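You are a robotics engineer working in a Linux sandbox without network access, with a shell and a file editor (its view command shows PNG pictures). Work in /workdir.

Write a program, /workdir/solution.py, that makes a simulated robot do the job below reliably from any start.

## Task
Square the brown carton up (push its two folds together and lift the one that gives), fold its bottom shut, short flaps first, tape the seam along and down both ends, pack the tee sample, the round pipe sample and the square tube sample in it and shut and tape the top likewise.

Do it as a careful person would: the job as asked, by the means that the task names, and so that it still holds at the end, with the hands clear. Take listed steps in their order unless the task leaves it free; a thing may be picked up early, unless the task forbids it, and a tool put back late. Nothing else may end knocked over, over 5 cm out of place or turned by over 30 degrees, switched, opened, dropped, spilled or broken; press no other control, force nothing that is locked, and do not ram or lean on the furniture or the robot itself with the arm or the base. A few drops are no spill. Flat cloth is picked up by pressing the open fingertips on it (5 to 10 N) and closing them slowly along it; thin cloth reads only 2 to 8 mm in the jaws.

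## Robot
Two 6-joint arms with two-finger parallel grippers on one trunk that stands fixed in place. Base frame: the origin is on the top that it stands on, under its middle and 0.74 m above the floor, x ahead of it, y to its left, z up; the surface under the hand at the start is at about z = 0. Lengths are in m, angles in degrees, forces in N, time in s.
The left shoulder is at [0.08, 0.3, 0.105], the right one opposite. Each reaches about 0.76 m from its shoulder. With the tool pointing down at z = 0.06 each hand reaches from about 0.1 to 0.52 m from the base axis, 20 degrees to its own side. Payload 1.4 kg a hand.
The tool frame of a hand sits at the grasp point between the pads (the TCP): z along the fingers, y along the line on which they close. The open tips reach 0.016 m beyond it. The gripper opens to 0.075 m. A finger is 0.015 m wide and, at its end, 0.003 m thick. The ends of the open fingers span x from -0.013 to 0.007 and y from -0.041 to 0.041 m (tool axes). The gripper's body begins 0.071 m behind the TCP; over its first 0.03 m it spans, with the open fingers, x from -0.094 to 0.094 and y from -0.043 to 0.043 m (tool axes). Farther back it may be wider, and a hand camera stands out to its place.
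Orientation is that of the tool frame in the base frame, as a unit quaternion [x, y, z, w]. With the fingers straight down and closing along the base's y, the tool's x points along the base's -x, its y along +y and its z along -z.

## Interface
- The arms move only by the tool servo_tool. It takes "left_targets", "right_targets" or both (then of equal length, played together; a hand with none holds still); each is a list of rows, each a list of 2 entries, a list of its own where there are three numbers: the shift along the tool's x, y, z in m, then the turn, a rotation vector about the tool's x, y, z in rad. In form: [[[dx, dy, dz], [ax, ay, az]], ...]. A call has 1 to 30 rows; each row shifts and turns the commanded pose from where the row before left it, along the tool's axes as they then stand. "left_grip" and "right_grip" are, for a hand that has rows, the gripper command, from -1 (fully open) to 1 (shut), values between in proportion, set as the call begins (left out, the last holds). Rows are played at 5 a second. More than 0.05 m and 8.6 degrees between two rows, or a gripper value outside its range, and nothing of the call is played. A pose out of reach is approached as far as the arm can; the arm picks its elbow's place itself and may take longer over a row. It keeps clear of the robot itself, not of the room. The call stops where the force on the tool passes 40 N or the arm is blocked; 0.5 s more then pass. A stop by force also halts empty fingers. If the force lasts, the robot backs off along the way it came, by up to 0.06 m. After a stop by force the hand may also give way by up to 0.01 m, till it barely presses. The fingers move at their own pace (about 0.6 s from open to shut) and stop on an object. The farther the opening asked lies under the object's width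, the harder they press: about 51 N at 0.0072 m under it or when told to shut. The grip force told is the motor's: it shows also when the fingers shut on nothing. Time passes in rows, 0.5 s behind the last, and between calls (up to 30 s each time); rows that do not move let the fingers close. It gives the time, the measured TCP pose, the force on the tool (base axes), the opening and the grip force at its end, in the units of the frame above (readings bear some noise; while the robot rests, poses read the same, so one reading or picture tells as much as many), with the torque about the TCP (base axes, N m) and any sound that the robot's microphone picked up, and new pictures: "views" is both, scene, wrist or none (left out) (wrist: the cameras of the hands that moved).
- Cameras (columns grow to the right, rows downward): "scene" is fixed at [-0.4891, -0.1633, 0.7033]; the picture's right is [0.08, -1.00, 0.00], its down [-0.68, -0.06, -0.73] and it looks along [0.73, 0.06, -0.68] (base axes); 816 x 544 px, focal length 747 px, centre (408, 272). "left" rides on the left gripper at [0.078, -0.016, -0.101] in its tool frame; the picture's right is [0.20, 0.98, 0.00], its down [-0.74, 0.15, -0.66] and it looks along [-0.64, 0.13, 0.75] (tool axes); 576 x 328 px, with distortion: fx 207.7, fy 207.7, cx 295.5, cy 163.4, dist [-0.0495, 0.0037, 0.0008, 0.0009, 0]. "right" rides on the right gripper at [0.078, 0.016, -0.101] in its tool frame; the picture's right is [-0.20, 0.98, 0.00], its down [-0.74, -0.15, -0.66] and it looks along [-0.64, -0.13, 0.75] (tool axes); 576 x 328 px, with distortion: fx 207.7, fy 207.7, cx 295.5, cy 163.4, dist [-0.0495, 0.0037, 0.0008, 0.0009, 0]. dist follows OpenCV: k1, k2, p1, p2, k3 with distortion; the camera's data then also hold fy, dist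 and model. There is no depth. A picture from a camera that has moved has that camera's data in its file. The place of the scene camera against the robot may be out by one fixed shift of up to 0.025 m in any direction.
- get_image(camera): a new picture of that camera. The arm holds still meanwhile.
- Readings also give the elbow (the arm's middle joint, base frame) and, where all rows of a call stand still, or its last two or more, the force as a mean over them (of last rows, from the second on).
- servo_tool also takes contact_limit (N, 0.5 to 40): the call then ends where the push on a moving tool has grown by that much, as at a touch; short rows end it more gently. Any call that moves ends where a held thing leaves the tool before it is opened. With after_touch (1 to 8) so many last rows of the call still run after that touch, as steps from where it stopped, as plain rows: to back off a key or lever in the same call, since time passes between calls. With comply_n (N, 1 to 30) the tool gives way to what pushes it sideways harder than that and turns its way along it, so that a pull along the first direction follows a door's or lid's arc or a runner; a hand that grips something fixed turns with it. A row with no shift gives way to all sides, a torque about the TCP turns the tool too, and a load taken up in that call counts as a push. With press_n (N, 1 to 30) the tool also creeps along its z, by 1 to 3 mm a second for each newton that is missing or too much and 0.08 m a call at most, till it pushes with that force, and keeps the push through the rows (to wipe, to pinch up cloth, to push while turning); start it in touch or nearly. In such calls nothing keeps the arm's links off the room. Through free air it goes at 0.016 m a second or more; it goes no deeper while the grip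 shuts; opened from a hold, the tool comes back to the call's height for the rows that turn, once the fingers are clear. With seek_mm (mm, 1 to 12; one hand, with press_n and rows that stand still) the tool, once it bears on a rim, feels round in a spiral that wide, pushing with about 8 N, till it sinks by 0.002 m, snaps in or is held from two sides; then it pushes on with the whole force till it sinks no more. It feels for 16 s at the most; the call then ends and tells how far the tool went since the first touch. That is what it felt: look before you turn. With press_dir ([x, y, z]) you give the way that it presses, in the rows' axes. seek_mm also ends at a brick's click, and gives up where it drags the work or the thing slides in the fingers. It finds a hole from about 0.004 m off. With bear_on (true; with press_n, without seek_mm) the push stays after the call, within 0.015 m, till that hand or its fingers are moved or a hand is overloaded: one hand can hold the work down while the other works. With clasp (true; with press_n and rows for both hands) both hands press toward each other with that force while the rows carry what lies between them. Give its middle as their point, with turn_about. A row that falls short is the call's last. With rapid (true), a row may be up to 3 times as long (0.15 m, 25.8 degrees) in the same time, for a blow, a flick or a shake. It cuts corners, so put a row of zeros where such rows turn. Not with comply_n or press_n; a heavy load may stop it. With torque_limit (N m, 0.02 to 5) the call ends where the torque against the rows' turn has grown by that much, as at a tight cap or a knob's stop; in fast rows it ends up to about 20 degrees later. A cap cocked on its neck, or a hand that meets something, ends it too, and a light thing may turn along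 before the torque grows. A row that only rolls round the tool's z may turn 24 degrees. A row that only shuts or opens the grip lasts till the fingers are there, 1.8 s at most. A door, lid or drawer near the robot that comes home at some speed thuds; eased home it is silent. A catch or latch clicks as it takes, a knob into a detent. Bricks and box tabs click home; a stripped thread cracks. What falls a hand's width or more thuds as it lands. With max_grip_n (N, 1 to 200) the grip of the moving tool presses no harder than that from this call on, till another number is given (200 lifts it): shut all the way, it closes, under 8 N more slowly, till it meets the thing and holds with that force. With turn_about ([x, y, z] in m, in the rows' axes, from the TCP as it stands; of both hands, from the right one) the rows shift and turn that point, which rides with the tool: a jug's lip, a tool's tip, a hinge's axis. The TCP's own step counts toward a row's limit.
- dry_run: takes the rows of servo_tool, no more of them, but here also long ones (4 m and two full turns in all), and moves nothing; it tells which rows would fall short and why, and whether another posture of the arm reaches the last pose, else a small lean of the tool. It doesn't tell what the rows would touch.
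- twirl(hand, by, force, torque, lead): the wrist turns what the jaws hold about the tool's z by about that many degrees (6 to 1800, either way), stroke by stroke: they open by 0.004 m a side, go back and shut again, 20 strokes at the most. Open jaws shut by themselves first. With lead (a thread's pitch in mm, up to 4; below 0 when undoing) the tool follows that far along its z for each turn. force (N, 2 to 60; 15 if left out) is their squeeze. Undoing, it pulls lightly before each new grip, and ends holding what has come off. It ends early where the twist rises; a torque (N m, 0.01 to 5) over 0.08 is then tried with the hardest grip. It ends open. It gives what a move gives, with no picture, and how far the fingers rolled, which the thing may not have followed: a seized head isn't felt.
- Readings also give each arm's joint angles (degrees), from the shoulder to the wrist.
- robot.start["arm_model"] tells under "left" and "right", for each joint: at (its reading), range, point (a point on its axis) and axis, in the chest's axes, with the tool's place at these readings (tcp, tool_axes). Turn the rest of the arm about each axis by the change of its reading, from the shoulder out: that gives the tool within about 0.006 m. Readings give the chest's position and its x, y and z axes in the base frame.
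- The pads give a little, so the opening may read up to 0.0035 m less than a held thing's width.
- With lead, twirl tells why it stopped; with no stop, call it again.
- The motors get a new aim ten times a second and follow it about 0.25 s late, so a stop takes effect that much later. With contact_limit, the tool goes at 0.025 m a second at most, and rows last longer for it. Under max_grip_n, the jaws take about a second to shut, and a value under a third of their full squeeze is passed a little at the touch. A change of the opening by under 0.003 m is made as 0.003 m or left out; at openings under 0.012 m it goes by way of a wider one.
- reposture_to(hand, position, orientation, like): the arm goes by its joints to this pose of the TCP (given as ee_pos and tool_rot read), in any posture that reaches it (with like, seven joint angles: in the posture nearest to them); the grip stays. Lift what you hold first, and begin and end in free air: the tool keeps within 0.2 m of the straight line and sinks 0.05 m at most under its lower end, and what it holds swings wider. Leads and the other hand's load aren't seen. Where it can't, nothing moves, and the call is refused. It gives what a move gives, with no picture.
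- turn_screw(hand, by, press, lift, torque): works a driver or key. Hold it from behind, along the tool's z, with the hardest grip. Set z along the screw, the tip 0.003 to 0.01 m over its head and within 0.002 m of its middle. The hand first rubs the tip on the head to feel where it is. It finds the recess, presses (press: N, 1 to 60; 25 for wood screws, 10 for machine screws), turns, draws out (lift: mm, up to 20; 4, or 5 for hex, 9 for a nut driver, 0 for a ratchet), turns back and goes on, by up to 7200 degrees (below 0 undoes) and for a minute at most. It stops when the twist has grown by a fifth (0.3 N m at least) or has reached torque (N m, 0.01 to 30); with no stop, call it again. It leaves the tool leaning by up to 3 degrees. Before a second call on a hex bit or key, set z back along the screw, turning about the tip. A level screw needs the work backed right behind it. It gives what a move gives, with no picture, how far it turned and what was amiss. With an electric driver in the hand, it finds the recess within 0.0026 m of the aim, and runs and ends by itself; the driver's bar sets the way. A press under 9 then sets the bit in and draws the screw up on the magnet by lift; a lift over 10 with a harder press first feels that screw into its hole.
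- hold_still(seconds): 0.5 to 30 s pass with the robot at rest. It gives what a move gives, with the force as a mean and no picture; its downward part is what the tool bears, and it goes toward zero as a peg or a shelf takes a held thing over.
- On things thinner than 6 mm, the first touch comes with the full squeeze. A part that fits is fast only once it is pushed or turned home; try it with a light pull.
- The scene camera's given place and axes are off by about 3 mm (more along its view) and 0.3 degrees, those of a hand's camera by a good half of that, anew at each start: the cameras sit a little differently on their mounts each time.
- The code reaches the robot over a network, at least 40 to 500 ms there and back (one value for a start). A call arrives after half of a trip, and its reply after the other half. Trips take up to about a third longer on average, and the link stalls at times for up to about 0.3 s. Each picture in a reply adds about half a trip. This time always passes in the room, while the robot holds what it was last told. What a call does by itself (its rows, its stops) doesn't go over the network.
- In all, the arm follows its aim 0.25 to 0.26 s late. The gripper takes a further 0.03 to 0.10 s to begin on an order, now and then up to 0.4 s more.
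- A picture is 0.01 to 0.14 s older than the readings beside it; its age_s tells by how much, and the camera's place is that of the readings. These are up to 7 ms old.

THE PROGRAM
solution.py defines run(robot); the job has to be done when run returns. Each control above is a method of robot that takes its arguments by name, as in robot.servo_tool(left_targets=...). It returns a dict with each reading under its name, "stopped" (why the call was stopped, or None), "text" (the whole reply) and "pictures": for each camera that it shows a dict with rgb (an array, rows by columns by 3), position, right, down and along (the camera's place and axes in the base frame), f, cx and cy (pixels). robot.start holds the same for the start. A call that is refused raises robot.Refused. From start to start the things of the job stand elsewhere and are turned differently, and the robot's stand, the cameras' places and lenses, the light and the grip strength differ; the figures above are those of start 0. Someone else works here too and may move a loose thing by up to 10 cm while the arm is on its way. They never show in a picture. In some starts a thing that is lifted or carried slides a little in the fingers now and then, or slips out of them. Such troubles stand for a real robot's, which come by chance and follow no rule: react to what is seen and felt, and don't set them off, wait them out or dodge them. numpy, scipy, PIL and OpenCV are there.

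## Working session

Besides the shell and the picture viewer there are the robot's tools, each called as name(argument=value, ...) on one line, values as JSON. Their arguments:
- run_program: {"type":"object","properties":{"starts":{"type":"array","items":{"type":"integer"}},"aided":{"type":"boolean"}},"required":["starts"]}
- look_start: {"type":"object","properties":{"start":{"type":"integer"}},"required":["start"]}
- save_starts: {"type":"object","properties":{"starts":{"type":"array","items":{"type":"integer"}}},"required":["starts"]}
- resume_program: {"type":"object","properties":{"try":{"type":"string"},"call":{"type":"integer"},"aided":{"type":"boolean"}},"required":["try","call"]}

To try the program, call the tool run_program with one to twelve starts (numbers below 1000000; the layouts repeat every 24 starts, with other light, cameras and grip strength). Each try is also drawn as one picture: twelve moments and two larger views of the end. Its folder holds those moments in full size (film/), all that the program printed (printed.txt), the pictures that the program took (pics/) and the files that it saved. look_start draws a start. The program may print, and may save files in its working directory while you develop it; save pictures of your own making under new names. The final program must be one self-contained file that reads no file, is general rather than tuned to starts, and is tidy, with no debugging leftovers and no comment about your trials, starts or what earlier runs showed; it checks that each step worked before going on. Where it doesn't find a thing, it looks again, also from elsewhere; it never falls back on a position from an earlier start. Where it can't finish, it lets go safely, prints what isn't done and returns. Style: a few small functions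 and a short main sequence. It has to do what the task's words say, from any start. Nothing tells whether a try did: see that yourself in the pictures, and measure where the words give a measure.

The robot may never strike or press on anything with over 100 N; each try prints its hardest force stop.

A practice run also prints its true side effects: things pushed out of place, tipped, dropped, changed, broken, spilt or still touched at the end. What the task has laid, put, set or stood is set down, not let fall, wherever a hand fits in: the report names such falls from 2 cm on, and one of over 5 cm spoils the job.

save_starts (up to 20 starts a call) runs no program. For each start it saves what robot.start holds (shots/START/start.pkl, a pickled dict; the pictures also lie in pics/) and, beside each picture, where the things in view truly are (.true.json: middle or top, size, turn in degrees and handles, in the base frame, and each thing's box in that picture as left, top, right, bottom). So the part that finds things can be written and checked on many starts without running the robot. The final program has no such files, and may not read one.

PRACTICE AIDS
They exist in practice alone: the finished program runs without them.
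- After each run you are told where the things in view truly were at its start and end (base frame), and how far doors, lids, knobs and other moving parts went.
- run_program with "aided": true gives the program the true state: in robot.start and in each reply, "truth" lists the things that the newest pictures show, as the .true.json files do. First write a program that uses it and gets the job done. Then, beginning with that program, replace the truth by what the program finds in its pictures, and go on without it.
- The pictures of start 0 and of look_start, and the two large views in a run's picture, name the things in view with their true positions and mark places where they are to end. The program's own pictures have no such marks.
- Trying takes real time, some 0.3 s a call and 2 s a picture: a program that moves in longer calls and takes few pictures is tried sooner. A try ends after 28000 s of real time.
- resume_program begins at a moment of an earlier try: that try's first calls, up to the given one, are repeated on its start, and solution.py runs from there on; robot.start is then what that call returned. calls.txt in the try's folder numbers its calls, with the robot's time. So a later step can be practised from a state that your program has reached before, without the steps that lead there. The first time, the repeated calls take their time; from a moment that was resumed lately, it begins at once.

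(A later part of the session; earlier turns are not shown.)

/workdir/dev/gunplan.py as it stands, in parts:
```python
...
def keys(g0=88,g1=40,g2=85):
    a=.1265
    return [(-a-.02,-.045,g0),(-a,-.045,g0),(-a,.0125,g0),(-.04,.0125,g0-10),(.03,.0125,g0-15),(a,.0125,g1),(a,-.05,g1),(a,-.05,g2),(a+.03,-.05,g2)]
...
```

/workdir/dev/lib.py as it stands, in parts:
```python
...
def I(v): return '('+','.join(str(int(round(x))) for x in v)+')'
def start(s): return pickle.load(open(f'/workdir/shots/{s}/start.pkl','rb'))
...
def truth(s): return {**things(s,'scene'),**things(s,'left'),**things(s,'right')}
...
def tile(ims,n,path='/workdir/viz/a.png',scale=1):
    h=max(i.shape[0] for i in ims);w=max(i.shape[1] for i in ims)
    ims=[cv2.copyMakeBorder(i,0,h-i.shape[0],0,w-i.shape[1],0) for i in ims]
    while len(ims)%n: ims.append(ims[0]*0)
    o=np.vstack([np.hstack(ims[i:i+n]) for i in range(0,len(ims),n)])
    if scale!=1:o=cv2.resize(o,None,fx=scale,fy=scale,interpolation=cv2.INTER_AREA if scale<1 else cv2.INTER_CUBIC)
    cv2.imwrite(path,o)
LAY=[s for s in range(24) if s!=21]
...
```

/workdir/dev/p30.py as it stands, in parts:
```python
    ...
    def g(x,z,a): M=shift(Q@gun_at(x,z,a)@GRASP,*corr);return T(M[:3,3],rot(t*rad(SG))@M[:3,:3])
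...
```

View /workdir/viz/a.png

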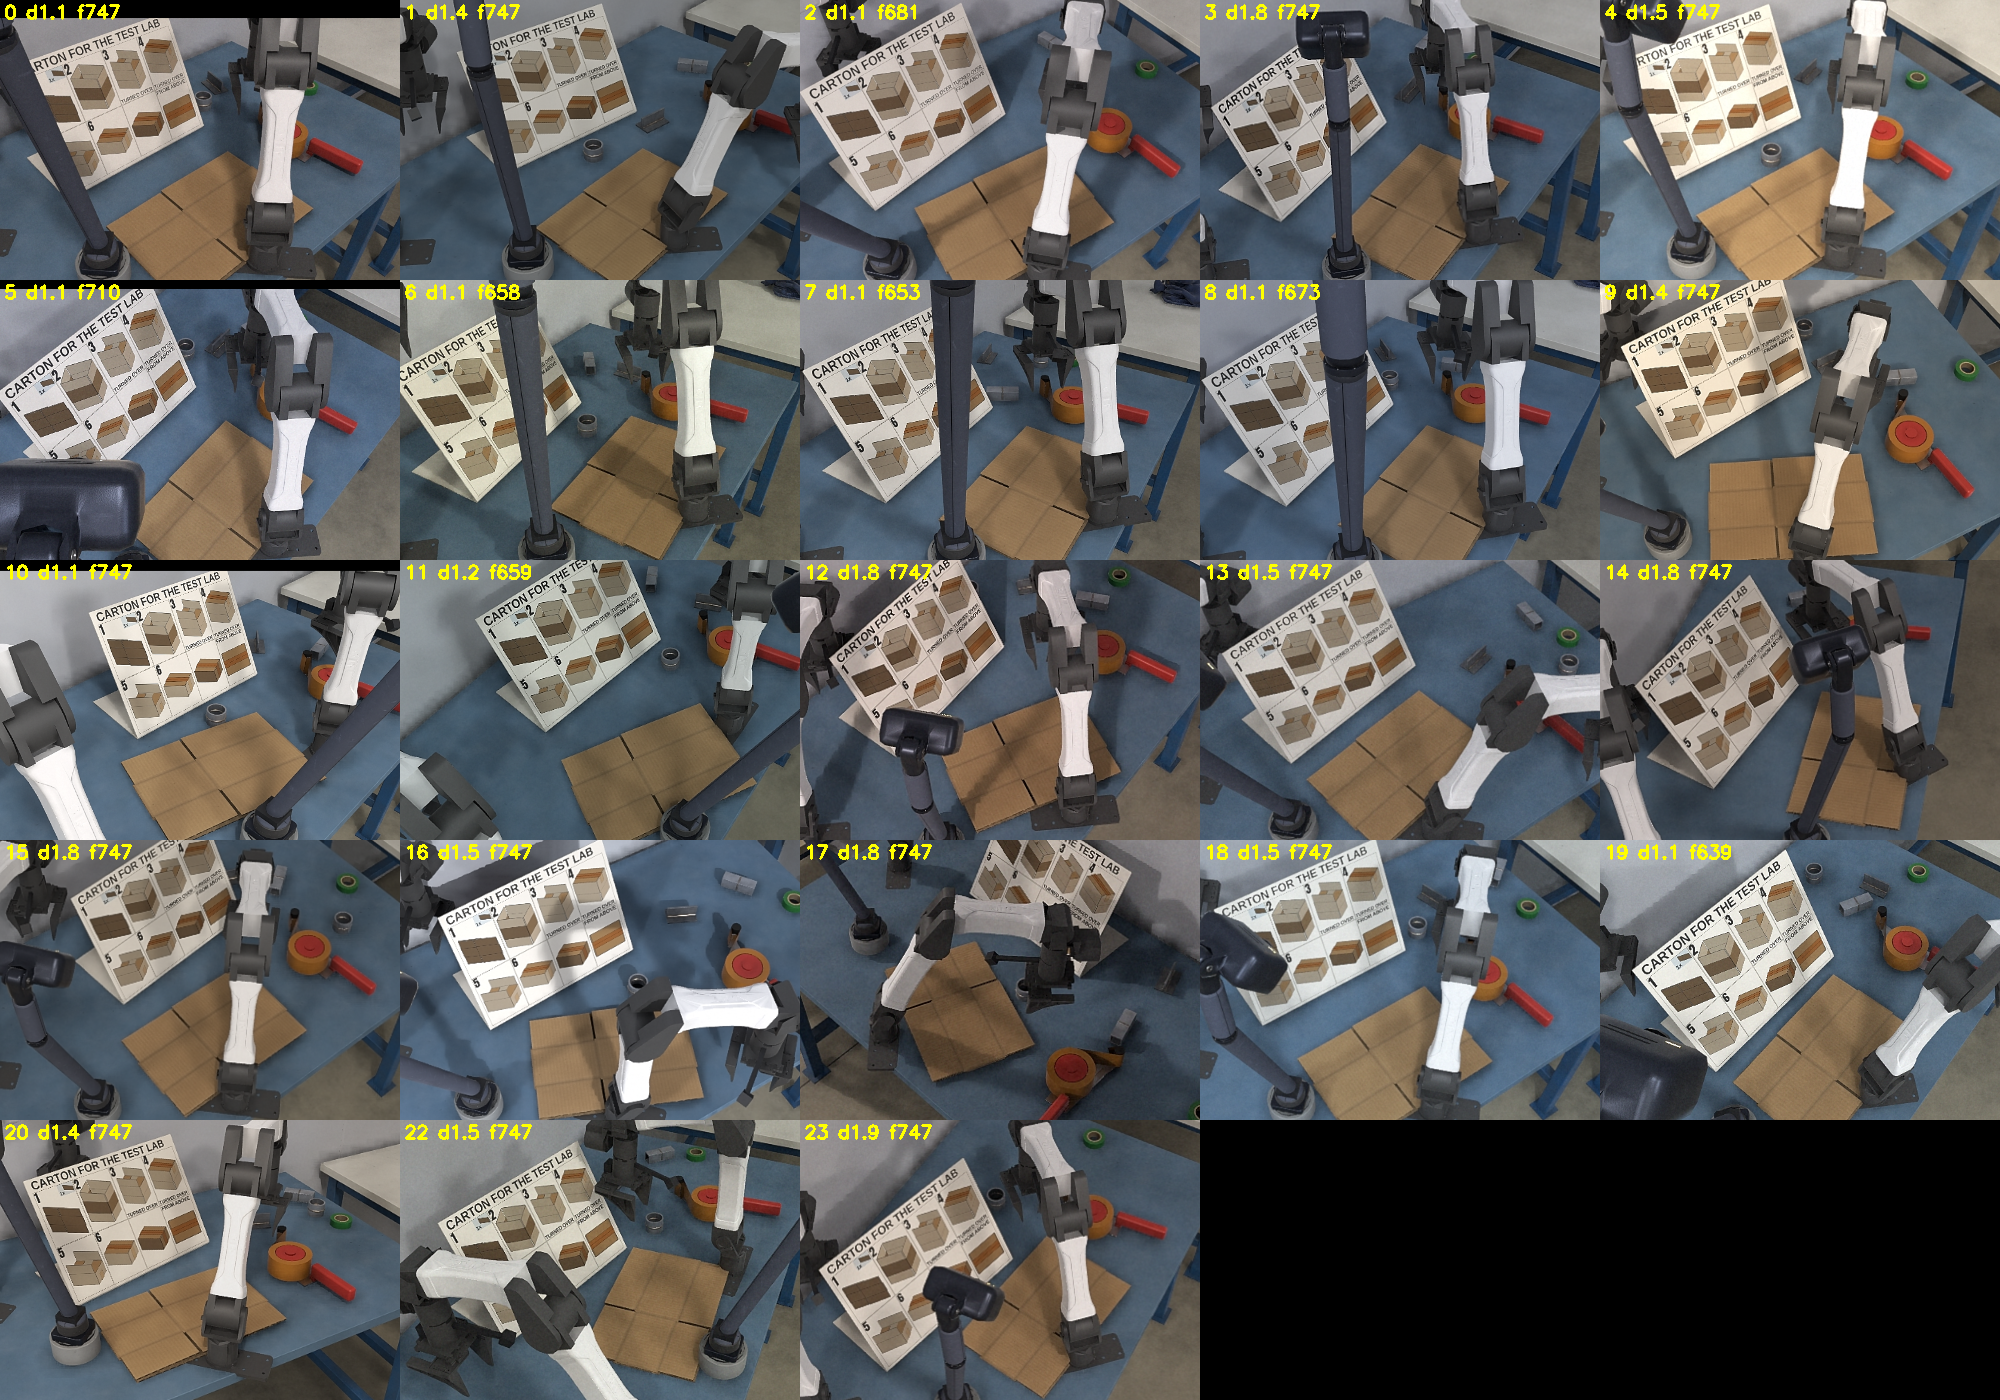

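```bash
cd /workdir; cat > /tmp/m.py <<'E'
exec(open('/workdir/dev/lib.py').read())
for s in LAY:
    t=truth(s);g=lambda n:I([t[n]['centre'][0]*1000,t[n]['centre'][1]*1000,t[n]['yaw']]) if n in t else '-'
    print(s,*[n[:4]+g(n) for n in('brown carton','leaflet','red tape gun','tee sample','round pipe sample','square tube sample')],[n+g(n) for n in t if not any(k in n for k in('carton','leaflet','gun','sample'))])
print(truth(0)['leaflet'],truth(0)['tee sample'])
E
python3 /tmp/m.py; for f in dev/p22.py dev/p23.py dev/p24.py dev/p25.py dev/p26.py dev/p27.py dev/gun2.py dev/p30.py; do echo "## $f"; cat $f; done
```

```text
0 brow(103,-145,-45) leaf(404,40,-44) red (401,-410,50) tee (693,-204,-148) roun(582,-170,-133) squa(753,-380,40) ['insulating tape(697,-477,-51)']
1 brow(96,-172,-45) leaf(499,-42,-54) red (471,-551,50) tee (486,-305,126) roun(355,-142,141) squa(765,-460,-106) []
2 brow(127,-162,-49) leaf(356,50,-33) red (436,-445,50) tee (682,-295,40) roun(562,-283,-63) squa(789,-232,58) ['insulating tape(732,-513,-51)']
3 brow(103,-145,-45) leaf(404,44,-45) red (401,-410,50) tee (602,-254,140) roun(634,-385,24) squa(807,-350,139) ['insulating tape(697,-477,-51)']
4 brow(103,-145,-45) leaf(403,41,-44) red (401,-410,50) tee (677,-174,154) roun(319,-120,-164) squa(663,-305,-29) ['insulating tape(697,-477,-51)']
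5 brow(103,-145,-45) leaf(406,42,-45) red (401,-410,50) tee (629,-254,137) roun(605,-156,136) squa(684,-361,122) ['insulating tape(697,-477,-51)']
6 brow(122,-180,-42) leaf(396,66,-40) red (401,-410,50) tee (618,-309,47) roun(369,-138,59) squa(687,-201,175) ['insulating tape(697,-477,-51)']
7 brow(103,-145,-45) leaf(404,41,-44) red (401,-410,50) tee (787,-224,150) roun(704,-380,-41) squa(536,-214,77) ['insulating tape(697,-477,-51)']
8 brow(103,-145,-45) leaf(404,41,-44) red (401,-410,50) tee (752,-203,-171) roun(579,-183,93) squa(622,-396,-114) ['insulating tape(697,-477,-51)']
9 brow- leaf(422,34,-35) red (401,-480,50) tee (608,-193,140) roun(685,-99,-132) squa(608,-382,-66) ['insulating tape(697,-548,-51)']
10 brow(205,-9,-107) leaf- red (144,-523,5) tee (463,-565,131) roun(307,-202,-15) squa(308,-670,-78) ['insulating tape(305,-780,-96)']
11 brow- leaf(479,-259,-97) red (144,-523,5) tee (324,-660,19) roun(287,-393,117) squa(521,-652,120) ['insulating tape(305,-780,-96)']
12 brow- leaf(466,17,-43) red (471,-480,50) tee (763,-298,95) roun(749,-124,77) squa(680,-454,-110) []
13 brow(146,-148,-34) leaf(392,36,-32) red (401,-480,50) tee (566,-312,-29) roun(582,-552,-111) squa(754,-436,39) []
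14 brow(102,-175,-43) leaf(440,-40,-61) red (471,-480,50) tee (768,-279,177) roun(668,-213,-50) squa(721,-408,76) []
15 brow- leaf(512,-60,-39) red (471,-480,50) tee (760,-236,112) roun(609,-534,117) squa(749,-355,-9) []
16 brow- leaf(406,-22,-41) red (471,-551,50) tee (648,-331,-69) roun(385,-269,-143) squa(789,-465,-100) []
17 brow- leaf(475,77,-49) red (471,-480,50) tee (764,-163,61) roun(401,-194,144) squa(627,-312,58) []
18 brow(103,-145,-45) leaf(404,43,-45) red (401,-410,50) tee (685,-220,-121) roun(556,-192,-145) squa(817,-386,170) ['insulating tape(697,-477,-51)']
19 brow(99,-160,-46) leaf(356,-46,-47) red (401,-480,50) tee (660,-415,50) roun(717,-244,30) squa(590,-347,-71) []
20 brow(109,-138,-43) leaf(358,43,-30) red (401,-410,50) tee (622,-245,115) roun(739,-400,-29) squa(814,-338,89) ['insulating tape(697,-477,-51)']
22 brow(169,-23,-86) leaf(480,-94,-106) red (144,-523,5) tee (478,-554,84) roun(296,-379,-35) squa(408,-726,46) []
23 brow(144,-195,-52) leaf(330,8,-58) red (401,-480,50) tee (812,-411,51) roun(549,-226,-20) squa(594,-350,104) ['insulating tape(697,-548,-51)']
{'name': 'leaflet', 'centre': [0.404, 0.04, 0.133], 'size': [0.42, 0.193, 0.265], 'yaw': -44.0, 'tilt': 0, 'foot_top_z': [0.0, 0.265], 'box': [390, -20, 595, 348]} {'name': 'tee sample', 'centre': [0.693, -0.204, 0.018], 'size': [0.08, 0.048, 0.036], 'yaw': -148.0, 'tilt': 0, 'foot_top_z': [0.0, 0.036], 'box': [339, 214, 375, 254]}
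## dev/p22.py
SAG={L:V(0,0,.009),R:V(0,0,.002)}
def job(b):
    b.look('scene');S=stand(b,flat(.332,-.241,-53));y=yaw_of(S);b.solids={k:v for k,v in b.solids.items() if k!='carton'};b.push={L:[],R:[]}
    O={L:(-1,0),R:(1,0)};u=S[:3,0]
    def at(h,a,d=0,rho=.056):
        p,n=flap(S,O[h],a,rho=rho);return T(p-n*d+SAG[h],pointing(y,np.interp(a,(0,60,110,150),(0,35,46,54)),0) if h==L else pointing(-5,70,-100))@TIP
    def arc(h,A,F,**kw):
        for a0,a1 in zip(A,A[1:]):
            b.push[h]=[(flap(S,O[h],min(a1,115))[1]*F*min(1,.2+a1/60),END)]
            back=-b.push[h][0][0]@u*u
            o=OTHER[h];b.push[o]=[(back*(a1<90)*(1 if h==R else .4)+hold[o],END)]
            b.steer({h:[at(h,a) for a in np.linspace(a0,a1,int(abs(a1-a0)/5)+2)[1:]],o:[b.goal[o]]},**kw);b.say(str(a1),h)
    hold={L:0,R:0}
    wall=lambda d,z:T(xf(S,(-.114-d,0,z))+SAG[L],pointing(y,0,0))@TIP
    b.move(L,shift(b.goal[L],0,0,.05))
    b.solids['carton']=box(S,(-.12,-.08,0),(.12,.08,.252))
    b.travel(L,wall(.025,.16),grip=-1);b.travel(R,at(R,0,.05),grip=1);b.settle(L);b.settle(R);b.say('pre',L,R)
    b.play({L:line(b.goal[L],wall(0,.16),.01),R:line(b.goal[R],at(R,0,.015),.01)})
    arc(R,(0,15,30,45,60,78,95),6);b.look('scene')
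    b.relax(L);b.play({L:line(b.goal[L],wall(.025,.16))+line(wall(.025,.16),wall(.025,.28))+line(wall(.025,.28),wall(-.018,.28))},{L:-.3})
    b.goal[L]=b.touch(L,wall(-.018,.257));b.say('top',L);hold[L]=V(0,0,-5)
    arc(R,(95,112,129,146),7);b.hold(28);b.hold(12);b.say('held',R)
    b.relax(R);b.move(R,at(R,90,.015),.008);b.say('rest',R)
    rim=lambda z:T(xf(S,(.093,0,z)),pointing(-5,70,-60))@TIP
    b.move(R,rim(.205));b.settle(R);b.goal[R]=b.touch(R,rim(.18));hold[R]=V(0,0,-8);b.press(R,hold[R]);b.say('rim',R)
    b.relax(L);b.play({L:line(b.goal[L],wall(-.018,.28))+line(wall(-.018,.28),wall(.025,.28))+line(wall(.025,.28),at(L,0,.02))},{L:.4},views='scene')
    S=stand(b,S);b.settle(L);b.move(L,at(L,0),.01)
    arc(L,(0,15,30,45,60,78,95,112,129,146),6.5);b.hold(28);b.hold(12);b.say('held',L);b.look('scene')
    b.relax(L);b.move(L,at(L,90,.015),.008);b.relax(R)
    b.play({h:line(b.goal[h],shift(b.goal[h],0,0,.03)) for h in O},views='scene');b.say('rel')
## dev/p23.py
def job(b):
    b.look('scene');S=stand(b,flat(.336,-.243,-52));y=yaw_of(S);b.relax(L,R);u,v=S[:3,0],S[:3,1];H=.177
    def at(h,a,d=0,rho=.056):
        p,n=flap(S,(-1,0),a,rho=rho);return T(p-n*d+SAG[h],pointing(y,np.interp(a,(0,60,110,150),(0,35,46,54)),0))@TIP
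    wall=lambda d,z:T(xf(S,(-.114-d,0,z))+SAG[L],pointing(y,0,0))@TIP
    b.play({L:line(b.goal[L],wall(-.018,.28))+line(wall(-.018,.28),wall(.025,.28))+line(wall(.025,.28),at(L,0,.02))},{L:0})
    standing(b,S,H,[(0,1),(0,-1),(-1,0)])
    As=choose(b,R,[(xf(S,(.134,0,H-.016)),-u)],range(0,100,10),range(20,85,5),range(-120,121,20),gap=0)
    stop=lambda d,z=0:T(xf(S,(.114+.003+d,0,H-.016+z))+SAG[R],As)@TIP
    b.nudge(R,(0,0,.015));b.travel(R,stop(.025));b.settle(R);b.settle(L)
    b.play({R:line(b.goal[R],stop(0),.01),L:line(b.goal[L],at(L,0),.01)});b.say('pre',L,R)
    A=(0,15,30,45,60,78,95,112,129,146)
    for a0,a1 in zip(A,A[1:]):
        F=flap(S,(-1,0),min(a1,110))[1]*6.5*min(1,.2+a1/60);b.push={L:[(F,END)],R:[(-(F@u)*u*(a1<90),END)]}
        b.steer({L:[at(L,a) for a in np.linspace(a0,a1,5)[1:]],R:[b.goal[R]]});b.say(str(a1),L,R)
    b.hold(28);b.hold(12);b.say('held',L);b.look('scene')
    b.relax(L,R);b.play({L:line(b.goal[L],at(L,90,.015),.008)+line(at(L,90,.015),at(L,60,.04)),R:line(b.goal[R],stop(.025))},views='scene');b.say('rel')
    # long flaps
    S=stand(b,S);y=yaw_of(S);standing(b,S,H,[(0,1),(0,-1)]);O={L:(0,1),R:(0,-1)}
    fl=lambda h,a:flap(S,O[h],a,rho=.053,along=-.01*O[h][1])
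    PN=lambda h:[(fl(h,a)[0]-d*fl(h,a)[1],fl(h,a)[1],k+['arm']) for a,d,k in((0,.03,[]),(45,0,cs(b)),(90,.018,cs(b)[1:]))]
    ax={L:choose(b,L,PN(L),y-np.arange(10,70,10),range(15,60,5),range(-100,101,20),gap=0),R:choose(b,R,PN(R),range(-30,70,10),range(35,85,5),range(-120,121,20),gap=0)}
    def lf(h,a,d=0): p,n=fl(h,a);return T(p-n*d+SAG[h],ax[h])@TIP
    b.grip(L,1);b.travel(L,lf(L,0,.03));b.travel(R,lf(R,0,.03),grip=1);b.settle(L);b.settle(R)
    b.play({h:line(b.goal[h],lf(h,0),.01) for h in O},views='scene');b.say('pre',L,R)
    A=(0,15,30,45,60,75,90)
    for a0,a1 in zip(A,A[1:]):
        b.push={h:[(fl(h,a1)[1]*10*min(1,.1+a1/50),END)] for h in O}
        b.steer({h:[lf(h,a) for a in np.linspace(a0,a1,4)[1:]] for h in O});b.say(str(a1),L,R)
    b.hold(28);b.hold(12);b.say('held',L,R);b.look('scene')
    b.relax(L,R);b.play({h:[lf(h,a) for a in range(85,25,-5)]+line(lf(h,30),lf(h,30,.025)) for h in O},views='scene');b.say('rel')
## dev/p24.py
def job(b):
    H=.177
    def see(G):
        b.look('scene');S=stand(b,G);standing(b,S,H,[(0,1),(0,-1)]);return S,yaw_of(S)
    S,y=see(flat(.316,-.213,-48))
    wall=lambda d,z:T(xf(S,(-.114-d,0,z))+SAG[L],pointing(y,0,0))@TIP
    b.travel(L,wall(.025,.15),grip=-1);b.settle(L);b.move(L,wall(0,.15),.01)
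    for o in((-1,0),(1,0)):
        h=R;pn=lambda a:flap(S,o,a,rho=np.interp(a,(90,150),(.045,.058)))
        n=unit(V(0,0,-1)+S[:3,:3]@V(*o,0)*.2)
        A=choose(b,R,[(pn(80)[0]+Z*.02,n),(pn(150)[0],n,['carton']+[k for k in cs(b) if 0])],range(-40,91,10),range(60,89,4),range(-170,180,10),gap=0)
        at=lambda a,d=0:T(pn(a)[0]-pn(a)[1]*d+SAG[h],A)@TIP
        b.travel(h,at(80,.02));b.settle(h);b.move(h,at(85),.01)
        Q=(85,105,122,138,150)
        for a0,a1 in zip(Q,Q[1:]):
            F=pn(min(a1,125))[1]*np.interp(a1,(85,135),(1,7));b.push={R:[(F,END)],L:[(-(F@S[:3,0])*S[:3,0]*(o[0]<0),END)]}
            b.steer({h:[at(a) for a in np.linspace(a0,a1,4)[1:]],L:[b.goal[L]]});b.say(str(a1),h)
        b.hold(30);b.hold(30);b.say('held',h)
        b.relax(L,R);b.play({h:[at(a) for a in range(148,84,-3)]+line(at(85),at(85,.03)),L:[b.goal[L]]});b.say('rel')
    b.move(L,wall(.04,.15));b.move(L,T(xf(S,(-.16,0,.24)),pointing(y,20,0))@TIP)
    S,y=see(S)
    O={L:(0,1),R:(0,-1)};v=S[:3,1];gap=.04
    fl=lambda h,a:flap(S,O[h],a,rho=.053,along=.08 if h==L else -.035)
    PN=[(fl(R,a)[0]-d*fl(R,a)[1],fl(R,a)[1],k) for a,d,k in((0,.03,[]),(45,0,cs(b)),(90,.018,cs(b)[1:]))]
    ax={L:pointing(y,20,0),R:choose(b,R,PN,range(-30,100,10),range(35,85,5),range(-120,121,20),gap=0)}
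    def lf(h,a,d=0): p,n=fl(h,a);return T(p-n*d+SAG[h]+(h==L)*(Z*.005-v*gap/2),ax[h])@TIP
    b.travel(R,lf(R,0,.03))
    b.move(L,shift(lf(L,0,.014),*S[:3,0]*-.05),grip=1-gap/.0375);b.settle(L);b.settle(R);b.move(L,lf(L,0,.014),.015)
    b.play({h:line(b.goal[h],lf(h,0),.01) for h in O},views='scene');b.say('pre',L,R)
    A=((0,0),(12,12),(26,26),(40,40),(40,60),(40,78),(40,91),(50,91),(65,91),(78,91),(90,91))
    for a0,a1 in zip(A,A[1:]):
        a0,a1=dict(zip(O,a0)),dict(zip(O,a1))
        F={h:fl(h,a1[h])[1]*10*min(1,.1+a1[h]/50) for h in O};F[R]=F[R]-v*((F[R]+F[L])@v)*.7
        b.push={h:[(F[h],END+(h==L)*V(0,gap/2,0))] for h in O}
        b.steer({h:[lf(h,a) for a in np.linspace(a0[h],a1[h],4)[1:]] for h in O});b.say(str(a1[L])+'/'+str(a1[R]),L,R)
    b.hold(28);b.say('held',L,R);b.look('scene')
    b.relax(R);b.push[L]=[(V(0,0,-19),END)];b.play({R:line(b.goal[R],lf(R,90,.04),.01),L:[b.goal[L]]});b.say('one',L)
    b.steer({L:[b.goal[L]]*2},views='both');b.say('one',L)
## dev/p25.py
def job(b):
    H=.177
    def see(G):
        b.look('scene');S=stand(b,G);standing(b,S,H,[(0,1),(0,-1)]);return S,yaw_of(S)
    S,y=see(flat(.328,-.229,-47));u,v=S[:3,0],S[:3,1];b.relax(L,R)
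    AL=pointing(y,20,0);lt=lambda x,yy,z:T(xf(S,(x,yy,H+z))+SAG[L]+Z*.005,AL)@TIP
    AR=pointing(y+90,42,0);AF=pointing(y+70,42,0)
    def rf(a,d=0): p,n=flap(S,(0,-1),a,rho=.058,along=-.04);return T(p-n*d+SAG[R],AF)@TIP
    rw=lambda d:T(xf(S,(-.005,-.083-d,H-.02))+SAG[R],AR)@TIP
    print([I(ik(R,M)[0]) for M in(rf(0,.025),rw(.02))],b.fit(R,[rf(0,.025),rw(.02)],gap=.075))
    b.nudge(L,-u*.03);b.move(L,lt(-.14,.077,.022),grip=-.2);b.settle(L);b.move(L,lt(-.055,.077,.022),.015);b.settle(L);b.grip(L,1);b.say('pinch',L)
    b.travel(R,rf(0,.025));b.settle(R);b.move(R,rf(0),.01);b.say('pre',R)
    A=(0,12,24,36,50,68,88)
    for a0,a1 in zip(A,A[1:]):
        F=flap(S,(0,-1),a1*.85)[1]*min(11,5+a1/4);b.push={R:[(F,END)],L:[(-(F@v)*v*.8,END)]}
        b.follow({R:[rf(a) for a in np.linspace(a0,a1,4)[1:]],L:[b.goal[L]]});b.say(str(a1),L,R)
    b.hold(25);b.say('held',R);b.relax(L,R)
    b.play({R:[rf(a) for a in range(86,24,-5)]+line(rf(25),rf(0,.025))+line(rf(0,.025),rw(.02)),L:[b.goal[L]]},views='scene');b.say('rel')
    S=stand(b,S);b.grip(R,-1);b.settle(R);b.move(R,rw(0),.01);gap=.04
    def lf(a,d=0): p,n=flap(S,(0,1),a,rho=.055,along=.03);return T(p-n*d+SAG[L]+Z*.005-v*gap/2,AL)@TIP
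    b.grip(L,1-gap/.0375);b.move(L,lf(0,.01),.015);b.settle(L);b.say('pre',L,R)
    A=(0,12,24,36,50,68,88)
    for a0,a1 in zip(A,A[1:]):
        F=flap(S,(0,1),a1*.85)[1]*min(11,5+a1/4);b.push={L:[(F,END+V(0,gap/2,0))],R:[(-(F@v)*v*.8,END)]}
        b.follow({L:[lf(a) for a in np.linspace(a0,a1,4)[1:]],R:[b.goal[R]]});b.say(str(a1),L,R)
    b.hold(25);b.say('held',L);b.look('scene');b.relax(L,R)
    b.play({L:[lf(a) for a in range(86,24,-5)]+line(lf(25),lt(-.085,.03,.1))+line(lt(-.085,.03,.1),lt(-.085,0,.08)),R:line(b.goal[R],rw(.02))},views='both');b.say('rel')
    S=stand(b,S);b.grip(L,-.9);b.settle(L);b.move(L,lt(-.085,0,.042),.01)
    for z,F,g in((.03,5,-.6),(.018,11,-.2),(.008,16,.1),(.003,21,.2)):
        b.push[L]=[(V(0,0,-F),END)];b.steer({L:line(b.goal[L],lt(-.085,0,z),.004)},{L:g});b.say(str(F),L)
    b.look('scene');b.say('hold',L)
## dev/p26.py
def job(b):
    H=.177
    def see(G):
        b.look('scene');S=stand(b,G);standing(b,S,H,[(0,-1)]);return S,yaw_of(S)
    S,y=see(flat(.354,-.215,-46));u,v=S[:3,0],S[:3,1];b.relax(L,R)
    AL=pointing(y,20,0);lt=lambda x,yy,z:T(xf(S,(x,yy,H+z))+SAG[L]+Z*.005,AL)@TIP
    lw=lambda d,z=0:T(xf(S,(-.04,.083+d,H-.014+z))+SAG[L],pointing(y-28,40,0))@TIP
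    AF=pointing(y+75,38,0);rt=lambda d,z:T(xf(S,(-.04,-.081+d,H+z))+SAG[R],AF)@TIP
    b.play({L:line(b.goal[L],lw(.02,.07))+line(lw(.02,.07),lw(.02)),R:line(b.goal[R],rt(-.025,.058))},{L:1,R:1});b.settle(L);b.settle(R)
    b.play({L:line(b.goal[L],lw(0),.01),R:line(b.goal[R],rt(0,.058),.01)});b.say('pre',L,R)
    for d,z,F in((.008,.057,5),(.015,.056,8),(.022,.054,11),(.03,.051,13),(.04,.046,13),(.048,.036,10)):
        b.push={R:[(v*F-Z*F*d*10,END)],L:[(-v*F,END)]}
        b.steer({R:line(b.goal[R],rt(d,z),.004),L:[b.goal[L]]});b.say(str(F),L,R)
    for a in(65,78,89):
        p,n=flap(S,(0,-1),a,rho=.056,along=-.04);F=flap(S,(0,-1),a*.9)[1]*11;b.push={R:[(F,END)],L:[(-(F@v)*v,END)]}
        b.steer({R:line(b.goal[R],T(p+SAG[R],AF)@TIP,.005),L:[b.goal[L]]});b.say(str(a),L,R)
    b.hold(25);b.relax(L,R);b.play({R:line(b.goal[R],rt(.04,.046),.008)+line(rt(.04,.046),rt(-.01,.07)),L:line(b.goal[L],lw(.02))+line(lw(.02),lw(.02,.1))},views='scene');b.say('rel')
    S=stand(b,S);b.move(L,lt(-.085,0,.08),grip=-.9);b.settle(L);b.move(L,lt(-.085,0,.042),.01)
    for z,F,g in((.03,5,-.6),(.018,11,-.2),(.008,16,.1),(.003,21,.2)):
        b.push[L]=[(V(0,0,-F),END)];b.steer({L:line(b.goal[L],lt(-.085,0,z),.004)},{L:g});b.say(str(F),L)
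    b.look('scene');b.say('hold',L)
## dev/p27.py
def job(b):
    H=.177
    def see(G):
        b.look('scene');S=stand(b,G);standing(b,S,H+.045,[]);return S,yaw_of(S)
    S,y=see(flat(.371,-.21,-46));u,v=S[:3,0],S[:3,1];b.relax(L,R)
    b.play({R:line(b.goal[R],shift(b.goal[R],*Z*.05),.008)+line(shift(b.goal[R],*Z*.05),shift(b.goal[R],*Z*.06-v*.05)),L:line(b.goal[L],shift(b.goal[L],*v*.012-u*.1))})
    S,y=see(S);G=flat(.31,-.2,-50)
    As=choose(b,R,[(xf(K,(.134,0,.1)),-K[:3,0]) for K in(S,)],range(0,100,10),range(20,85,5),range(-120,121,20),gap=0)
    both=lambda h,C,d=0:T(xf(C,(-.114-d,0,.1))+SAG[L],pointing(yaw_of(C),22,0))@TIP if h==L else T(xf(C,(.117+d,0,.1)),As)@TIP
    b.travel(L,both(L,S,.03));b.grip(L,-1);b.travel(R,both(R,S,.03));b.settle(L);b.settle(R);b.play({h:line(b.goal[h],both(h,S),.01) for h in BASE})
    b.push={L:[(u*3,END)],R:[(-u*3,END)]};b.play({h:[both(h,c) for c in line(S,G,.008,2)] for h in BASE});b.relax(L,R)
    b.play({h:line(b.goal[h],both(h,G,.025),.01) for h in BASE});S,y=see(G);b.say('slid');u,v=S[:3,0],S[:3,1]
    take_gun(b)
    AL=pointing(y,20,0);lt=lambda x,yy,z:T(xf(S,(x,yy,H+z))+SAG[L]+Z*.005,AL)@TIP
    b.travel(L,lt(-.085,0,.085));b.settle(L);b.move(L,lt(-.085,0,.042),.01)
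    for z,F,g in((.03,5,-.6),(.018,11,-.2),(.008,16,.1),(.003,21,.2)):
        b.push[L]=[(V(0,0,-F),END)];b.steer({L:line(b.goal[L],lt(-.085,0,z),.004)},{L:g});b.say(str(F),L)
    b.look('scene');S=stand(b,S);standing(b,S,H,[]);Q=S@T((0,0,H+.0025),rz(180))
    g=lambda x,z,a:Q@gun_at(x,z,a)@GRASP
    b.travel(R,g(-.16,-.04,88));b.settle(R);b.look('scene');b.say('gun',R,L);print(gun_err(b,Q),b.truth['red tape gun'])
## dev/gun2.py
NAT=T((.141,-.050,.029),rz(-5))
GB=np.array([[0,0,0,.028],[-.05,.025,0,.03],[-.108,.051,0,.058],[-.18,.013,0,.02],[-.22,.013,0,.02],[-.26,.013,0,.02],[-.285,.013,0,.02]])
GRASP=T((-.205,.014,-.006),down(180));GI=inv(GRASP)
WEIGHT=(V(0,0,4.5),xf(GI,(-.12,.03,0)))
def gun_at(x,z,g): return T((x,0,z),ry(-g)@np.array([[-1,0,0],[0,0,1],[0,1,0.]]))
def gun_err(b,S):
    """true minus read place of the gun's middle, in the frame S"""
    if 'MOCK' in globals() or 'red tape gun' not in b.truth_now: return V(0,0,0)
    return S[:3,:3].T@(V(*b.truth_now['red tape gun']['centre'])-xf(b.pose(R)@GI@inv(NAT),(0,0,.029)))
def take_gun(b):
    M=thing(b,'red tape gun')@NAT@GRASP;b.mem['gunhome']=M
    b.travel(R,shift(M,0,0,.08));b.grip(R,-.6);b.settle(R);b.move(R,M,.015);b.settle(R);b.grip(R,1)
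    b.solids.pop('gun');b.load[R]=np.c_[xf(GI,GB[:,:3]),GB[:,3]];b.push[R]=[WEIGHT]
    b.move(R,shift(M,0,0,.08),.015)
## dev/p30.py
def job(b):
    H=.177
    b.look('scene');S=stand(b,flat(.308,-.198,-48));standing(b,S,H+.045,[]);y=yaw_of(S);Q=S@T((0,0,H+.0025),rz(180));t=Q[:3,0]
    corr=Q[:3,:3]@V(0,.006,.002);SG=-4
    def g(x,z,a): M=shift(Q@gun_at(x,z,a)@GRASP,*corr);return T(M[:3,3],rot(t*rad(SG))@M[:3,:3])
    lt=lambda x,yy,z,A:T(xf(S,(x,yy,H+.0025+z))+SAG[L]+Z*.002,A)@TIP
    A1=pointing(y,45,0);A2=pointing(y-33,45,0)
    b.relax(L);b.move(L,lt(-.085,0,.07,pointing(y,30,0)));b.move(L,lt(-.045,0,.065,pointing(y,36,0)),grip=-.9);b.settle(L);b.move(L,lt(-.04,0,.04,pointing(y,40,0)),.01)
    for z,F,gr in((.025,4,-.6),(.01,10,-.3),(0,15,-.1),(0,19,-.1)):
        b.push[L]=[(V(0,0,-F),END)];b.play({L:line(b.goal[L],lt(-.04,0,z,A1),.004)},{L:gr})
    b.say('hold',L);standing(b,S,H,[])
    b.travel(R,g(-.16,-.06,94));b.settle(R);RO=GI[:3,3]
    def ro():
        N=inv(Q)@shift(b.pose(R),*-corr);return (T(N[:3,3],rx(-SG)@N[:3,:3])@GI)[:3,3]
    def go(x,z,a,F,tag,**kw):
        b.push[R]=[WEIGHT,(t*F[0]-Z*F[1],RO)];b.play({R:line(b.goal[R],g(x,z,a),.006,3)},**kw)
        print(f'#{b.n} {tag} {I((x*1000,z*1000,a))}{F} ro{I(ro()*1000)} err{I(gun_err(b,Q)*1000)} F{I(Q[:3,:3].T@b.force(R))}',carton_state(b)[-30:]);return ro()
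    x=go(-.14,-.06,94,(0,0),'near')[0]
    for i in range(2): x=go(x,-.06,94,(7,0),'press')[0]
    go(x,-.022,92,(7,0),'up');x0=x
    for z in np.arange(-.016,.03,.004):
        if go(x,z,90,(6,0),'up')[0]>x0+.014: break
    z=go(x+.036,z+.006,80,(0,9),'top')[2];z=go(x+.062,z,72,(0,11),'top')[2]
    b.relax(L);b.play({L:line(b.goal[L],lt(-.04,0,.025,A1),.01)+line(lt(-.04,0,.025,A1),lt(-.025,.058,.025,A2))},{L:1});b.say('free',L);b.settle(L)
    b.move(L,lt(-.025,.058,0,A2),.008);b.press(L,(0,0,-17));b.say('side',L)
    for d,a in((.11,66),(.16,62),(.205,60)): z=go(x+d,z,a,(0,10),'top')[2]
    for d in np.arange(.215,.28,.008):
        p=go(x+d,z,58,(0,9),'edge')
        if p[2]<z-.008: break
    x=p[0];z-=.0125
    go(x,z-.012,40,(0,0),'corner')
    for i in range(2): x=go(x,z-.014,38,(-7,0),'wall')[0]
    x=go(x,z-.035,38,(-7,0),'down')[0];go(x,z-.06,38,(-7,0),'down',views='scene')
    for a in(46,54,62,70):
        go(x,z-.06,a,(-6,0),'tilt')
        if 'snap' in b.now['text']: break
    go(x+.025,z-.06,a,(0,0),'off');go(x+.025,.05,60,(0,0),'off');b.relax(L);b.nudge(L,(0,0,.04));b.travel(L,fk(L,V(-45,-25,110,55,0,0)));go(x,.06,80,(0,0),'up')
    b.travel(R,shift(b.mem['gunhome'],0,0,.08));b.move(R,shift(b.mem['gunhome'],0,0,.012),.015);b.push[R]=[];b.move(R,b.mem['gunhome'],.004);b.grip(R,-.6);b.load[R]=np.zeros((0,4));b.nudge(R,(0,0,.08))
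    b.travel(L,viewpose(b,L,xf(S,(-.114,0,.15)),S[:3,0]-Z*.5,.22));b.look('scene');b.look('left');b.say('end');print(b.truth['red tape gun'])
    b.travel(R,viewpose(b,R,xf(S,(.114,0,.15)),-S[:3,0]-Z*.7,.22),grip=1);b.look('right')
```

save_starts(starts=[24,25,26,27,28,29,30,31,32,33,34,35,36,37,38,39,40,41,43,46])

```text
shots/24: start.pkl, pics/000_scene.true.json, pics/000_right.true.json, pics/000_left.true.json
shots/25: start.pkl, pics/000_scene.true.json, pics/000_right.true.json, pics/000_left.true.json
shots/26: start.pkl, pics/000_scene.true.json, pics/000_right.true.json, pics/000_left.true.json
shots/27: start.pkl, pics/000_scene.true.json, pics/000_right.true.json, pics/000_left.true.json
shots/28: start.pkl, pics/000_scene.true.json, pics/000_right.true.json, pics/000_left.true.json
shots/29: start.pkl, pics/000_scene.true.json, pics/000_right.true.json, pics/000_left.true.json
shots/30: start.pkl, pics/000_scene.true.json, pics/000_right.true.json, pics/000_left.true.json
shots/31: start.pkl, pics/000_scene.true.json, pics/000_right.true.json, pics/000_left.true.json
shots/32: start.pkl, pics/000_scene.true.json, pics/000_right.true.json, pics/000_left.true.json
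shots/33: start.pkl, pics/000_scene.true.json, pics/000_right.true.json, pics/000_left.true.json
shots/34: start.pkl, pics/000_scene.true.json, pics/000_right.true.json, pics/000_left.true.json
shots/35: start.pkl, pics/000_scene.true.json, pics/000_right.true.json, pics/000_left.true.json
shots/36: start.pkl, pics/000_scene.true.json, pics/000_right.true.json, pics/000_left.true.json
shots/37: start.pkl, pics/000_scene.true.json, pics/000_right.true.json, pics/000_left.true.json
shots/38: start.pkl, pics/000_scene.true.json, pics/000_right.true.json, pics/000_left.true.json
shots/39: start.pkl, pics/000_scene.true.json, pics/000_right.true.json, pics/000_left.true.json
shots/40: start.pkl, pics/000_scene.true.json, pics/000_right.true.json, pics/000_left.true.json
shots/41: start.pkl, pics/000_scene.true.json, pics/000_right.true.json, pics/000_left.true.json
shots/43: start.pkl, pics/000_scene.true.json, pics/000_right.true.json, pics/000_left.true.json
shots/46: start.pkl, pics/000_scene.true.json, pics/000_right.true.json, pics/000_left.true.json
```

```bash
cd /workdir; cat > /tmp/m.py <<'E'
exec(open('/workdir/dev/lib.py').read())
for s in (0,24,1,25,10,34,17,41):
    try: p=start(s)['pictures']
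    except Exception as e: print(s,e);continue
    print(s,np.round(p['scene']['position'],3),round(p['scene']['f']),p['left']['f'],p['left']['cx'],p['left']['dist'],p['left'].keys() if s==0 else '')
ims=[start(s)['pictures'][c]['rgb'][:,:,::-1] for s,c in((0,'right'),(4,'right'),(17,'right'),(11,'right'),(13,'right'),(22,'left'))]
tile(ims,3)
E
sleep 5; python3 /tmp/m.py
```

```text
0 [-0.489 -0.163  0.703] 747 207.7 295.5 [-0.0495  0.0037  0.0008  0.0009  0.    ] dict_keys(['position', 'right', 'down', 'along', 'f', 'cx', 'cy', 'fy', 'dist', 'model', 'age_s', 'rgb'])
24 [-0.434 -0.029  0.744] 707 207.7 295.5 [-0.0495  0.0037  0.0008  0.0009  0.    ] 
1 [-0.772 -0.134  0.893] 747 207.7 295.5 [-0.0495  0.0037  0.0008  0.0009  0.    ] 
25 [-0.388 -0.204  0.832] 681 207.7 295.5 [-0.0495  0.0037  0.0008  0.0009  0.    ] 
10 [-0.23   0.477  0.696] 747 207.7 295.5 [-0.0495  0.0037  0.0008  0.0009  0.    ] 
34 [-0.308  0.448  1.193] 747 207.7 295.5 [-0.0495  0.0037  0.0008  0.0009  0.    ] 
17 [ 0.313 -1.319  1.424] 747 207.7 295.5 [-0.0495  0.0037  0.0008  0.0009  0.    ] 
41 [-0.647  0.174  0.961] 747 207.7 295.5 [-0.0495  0.0037  0.0008  0.0009  0.    ] 
```

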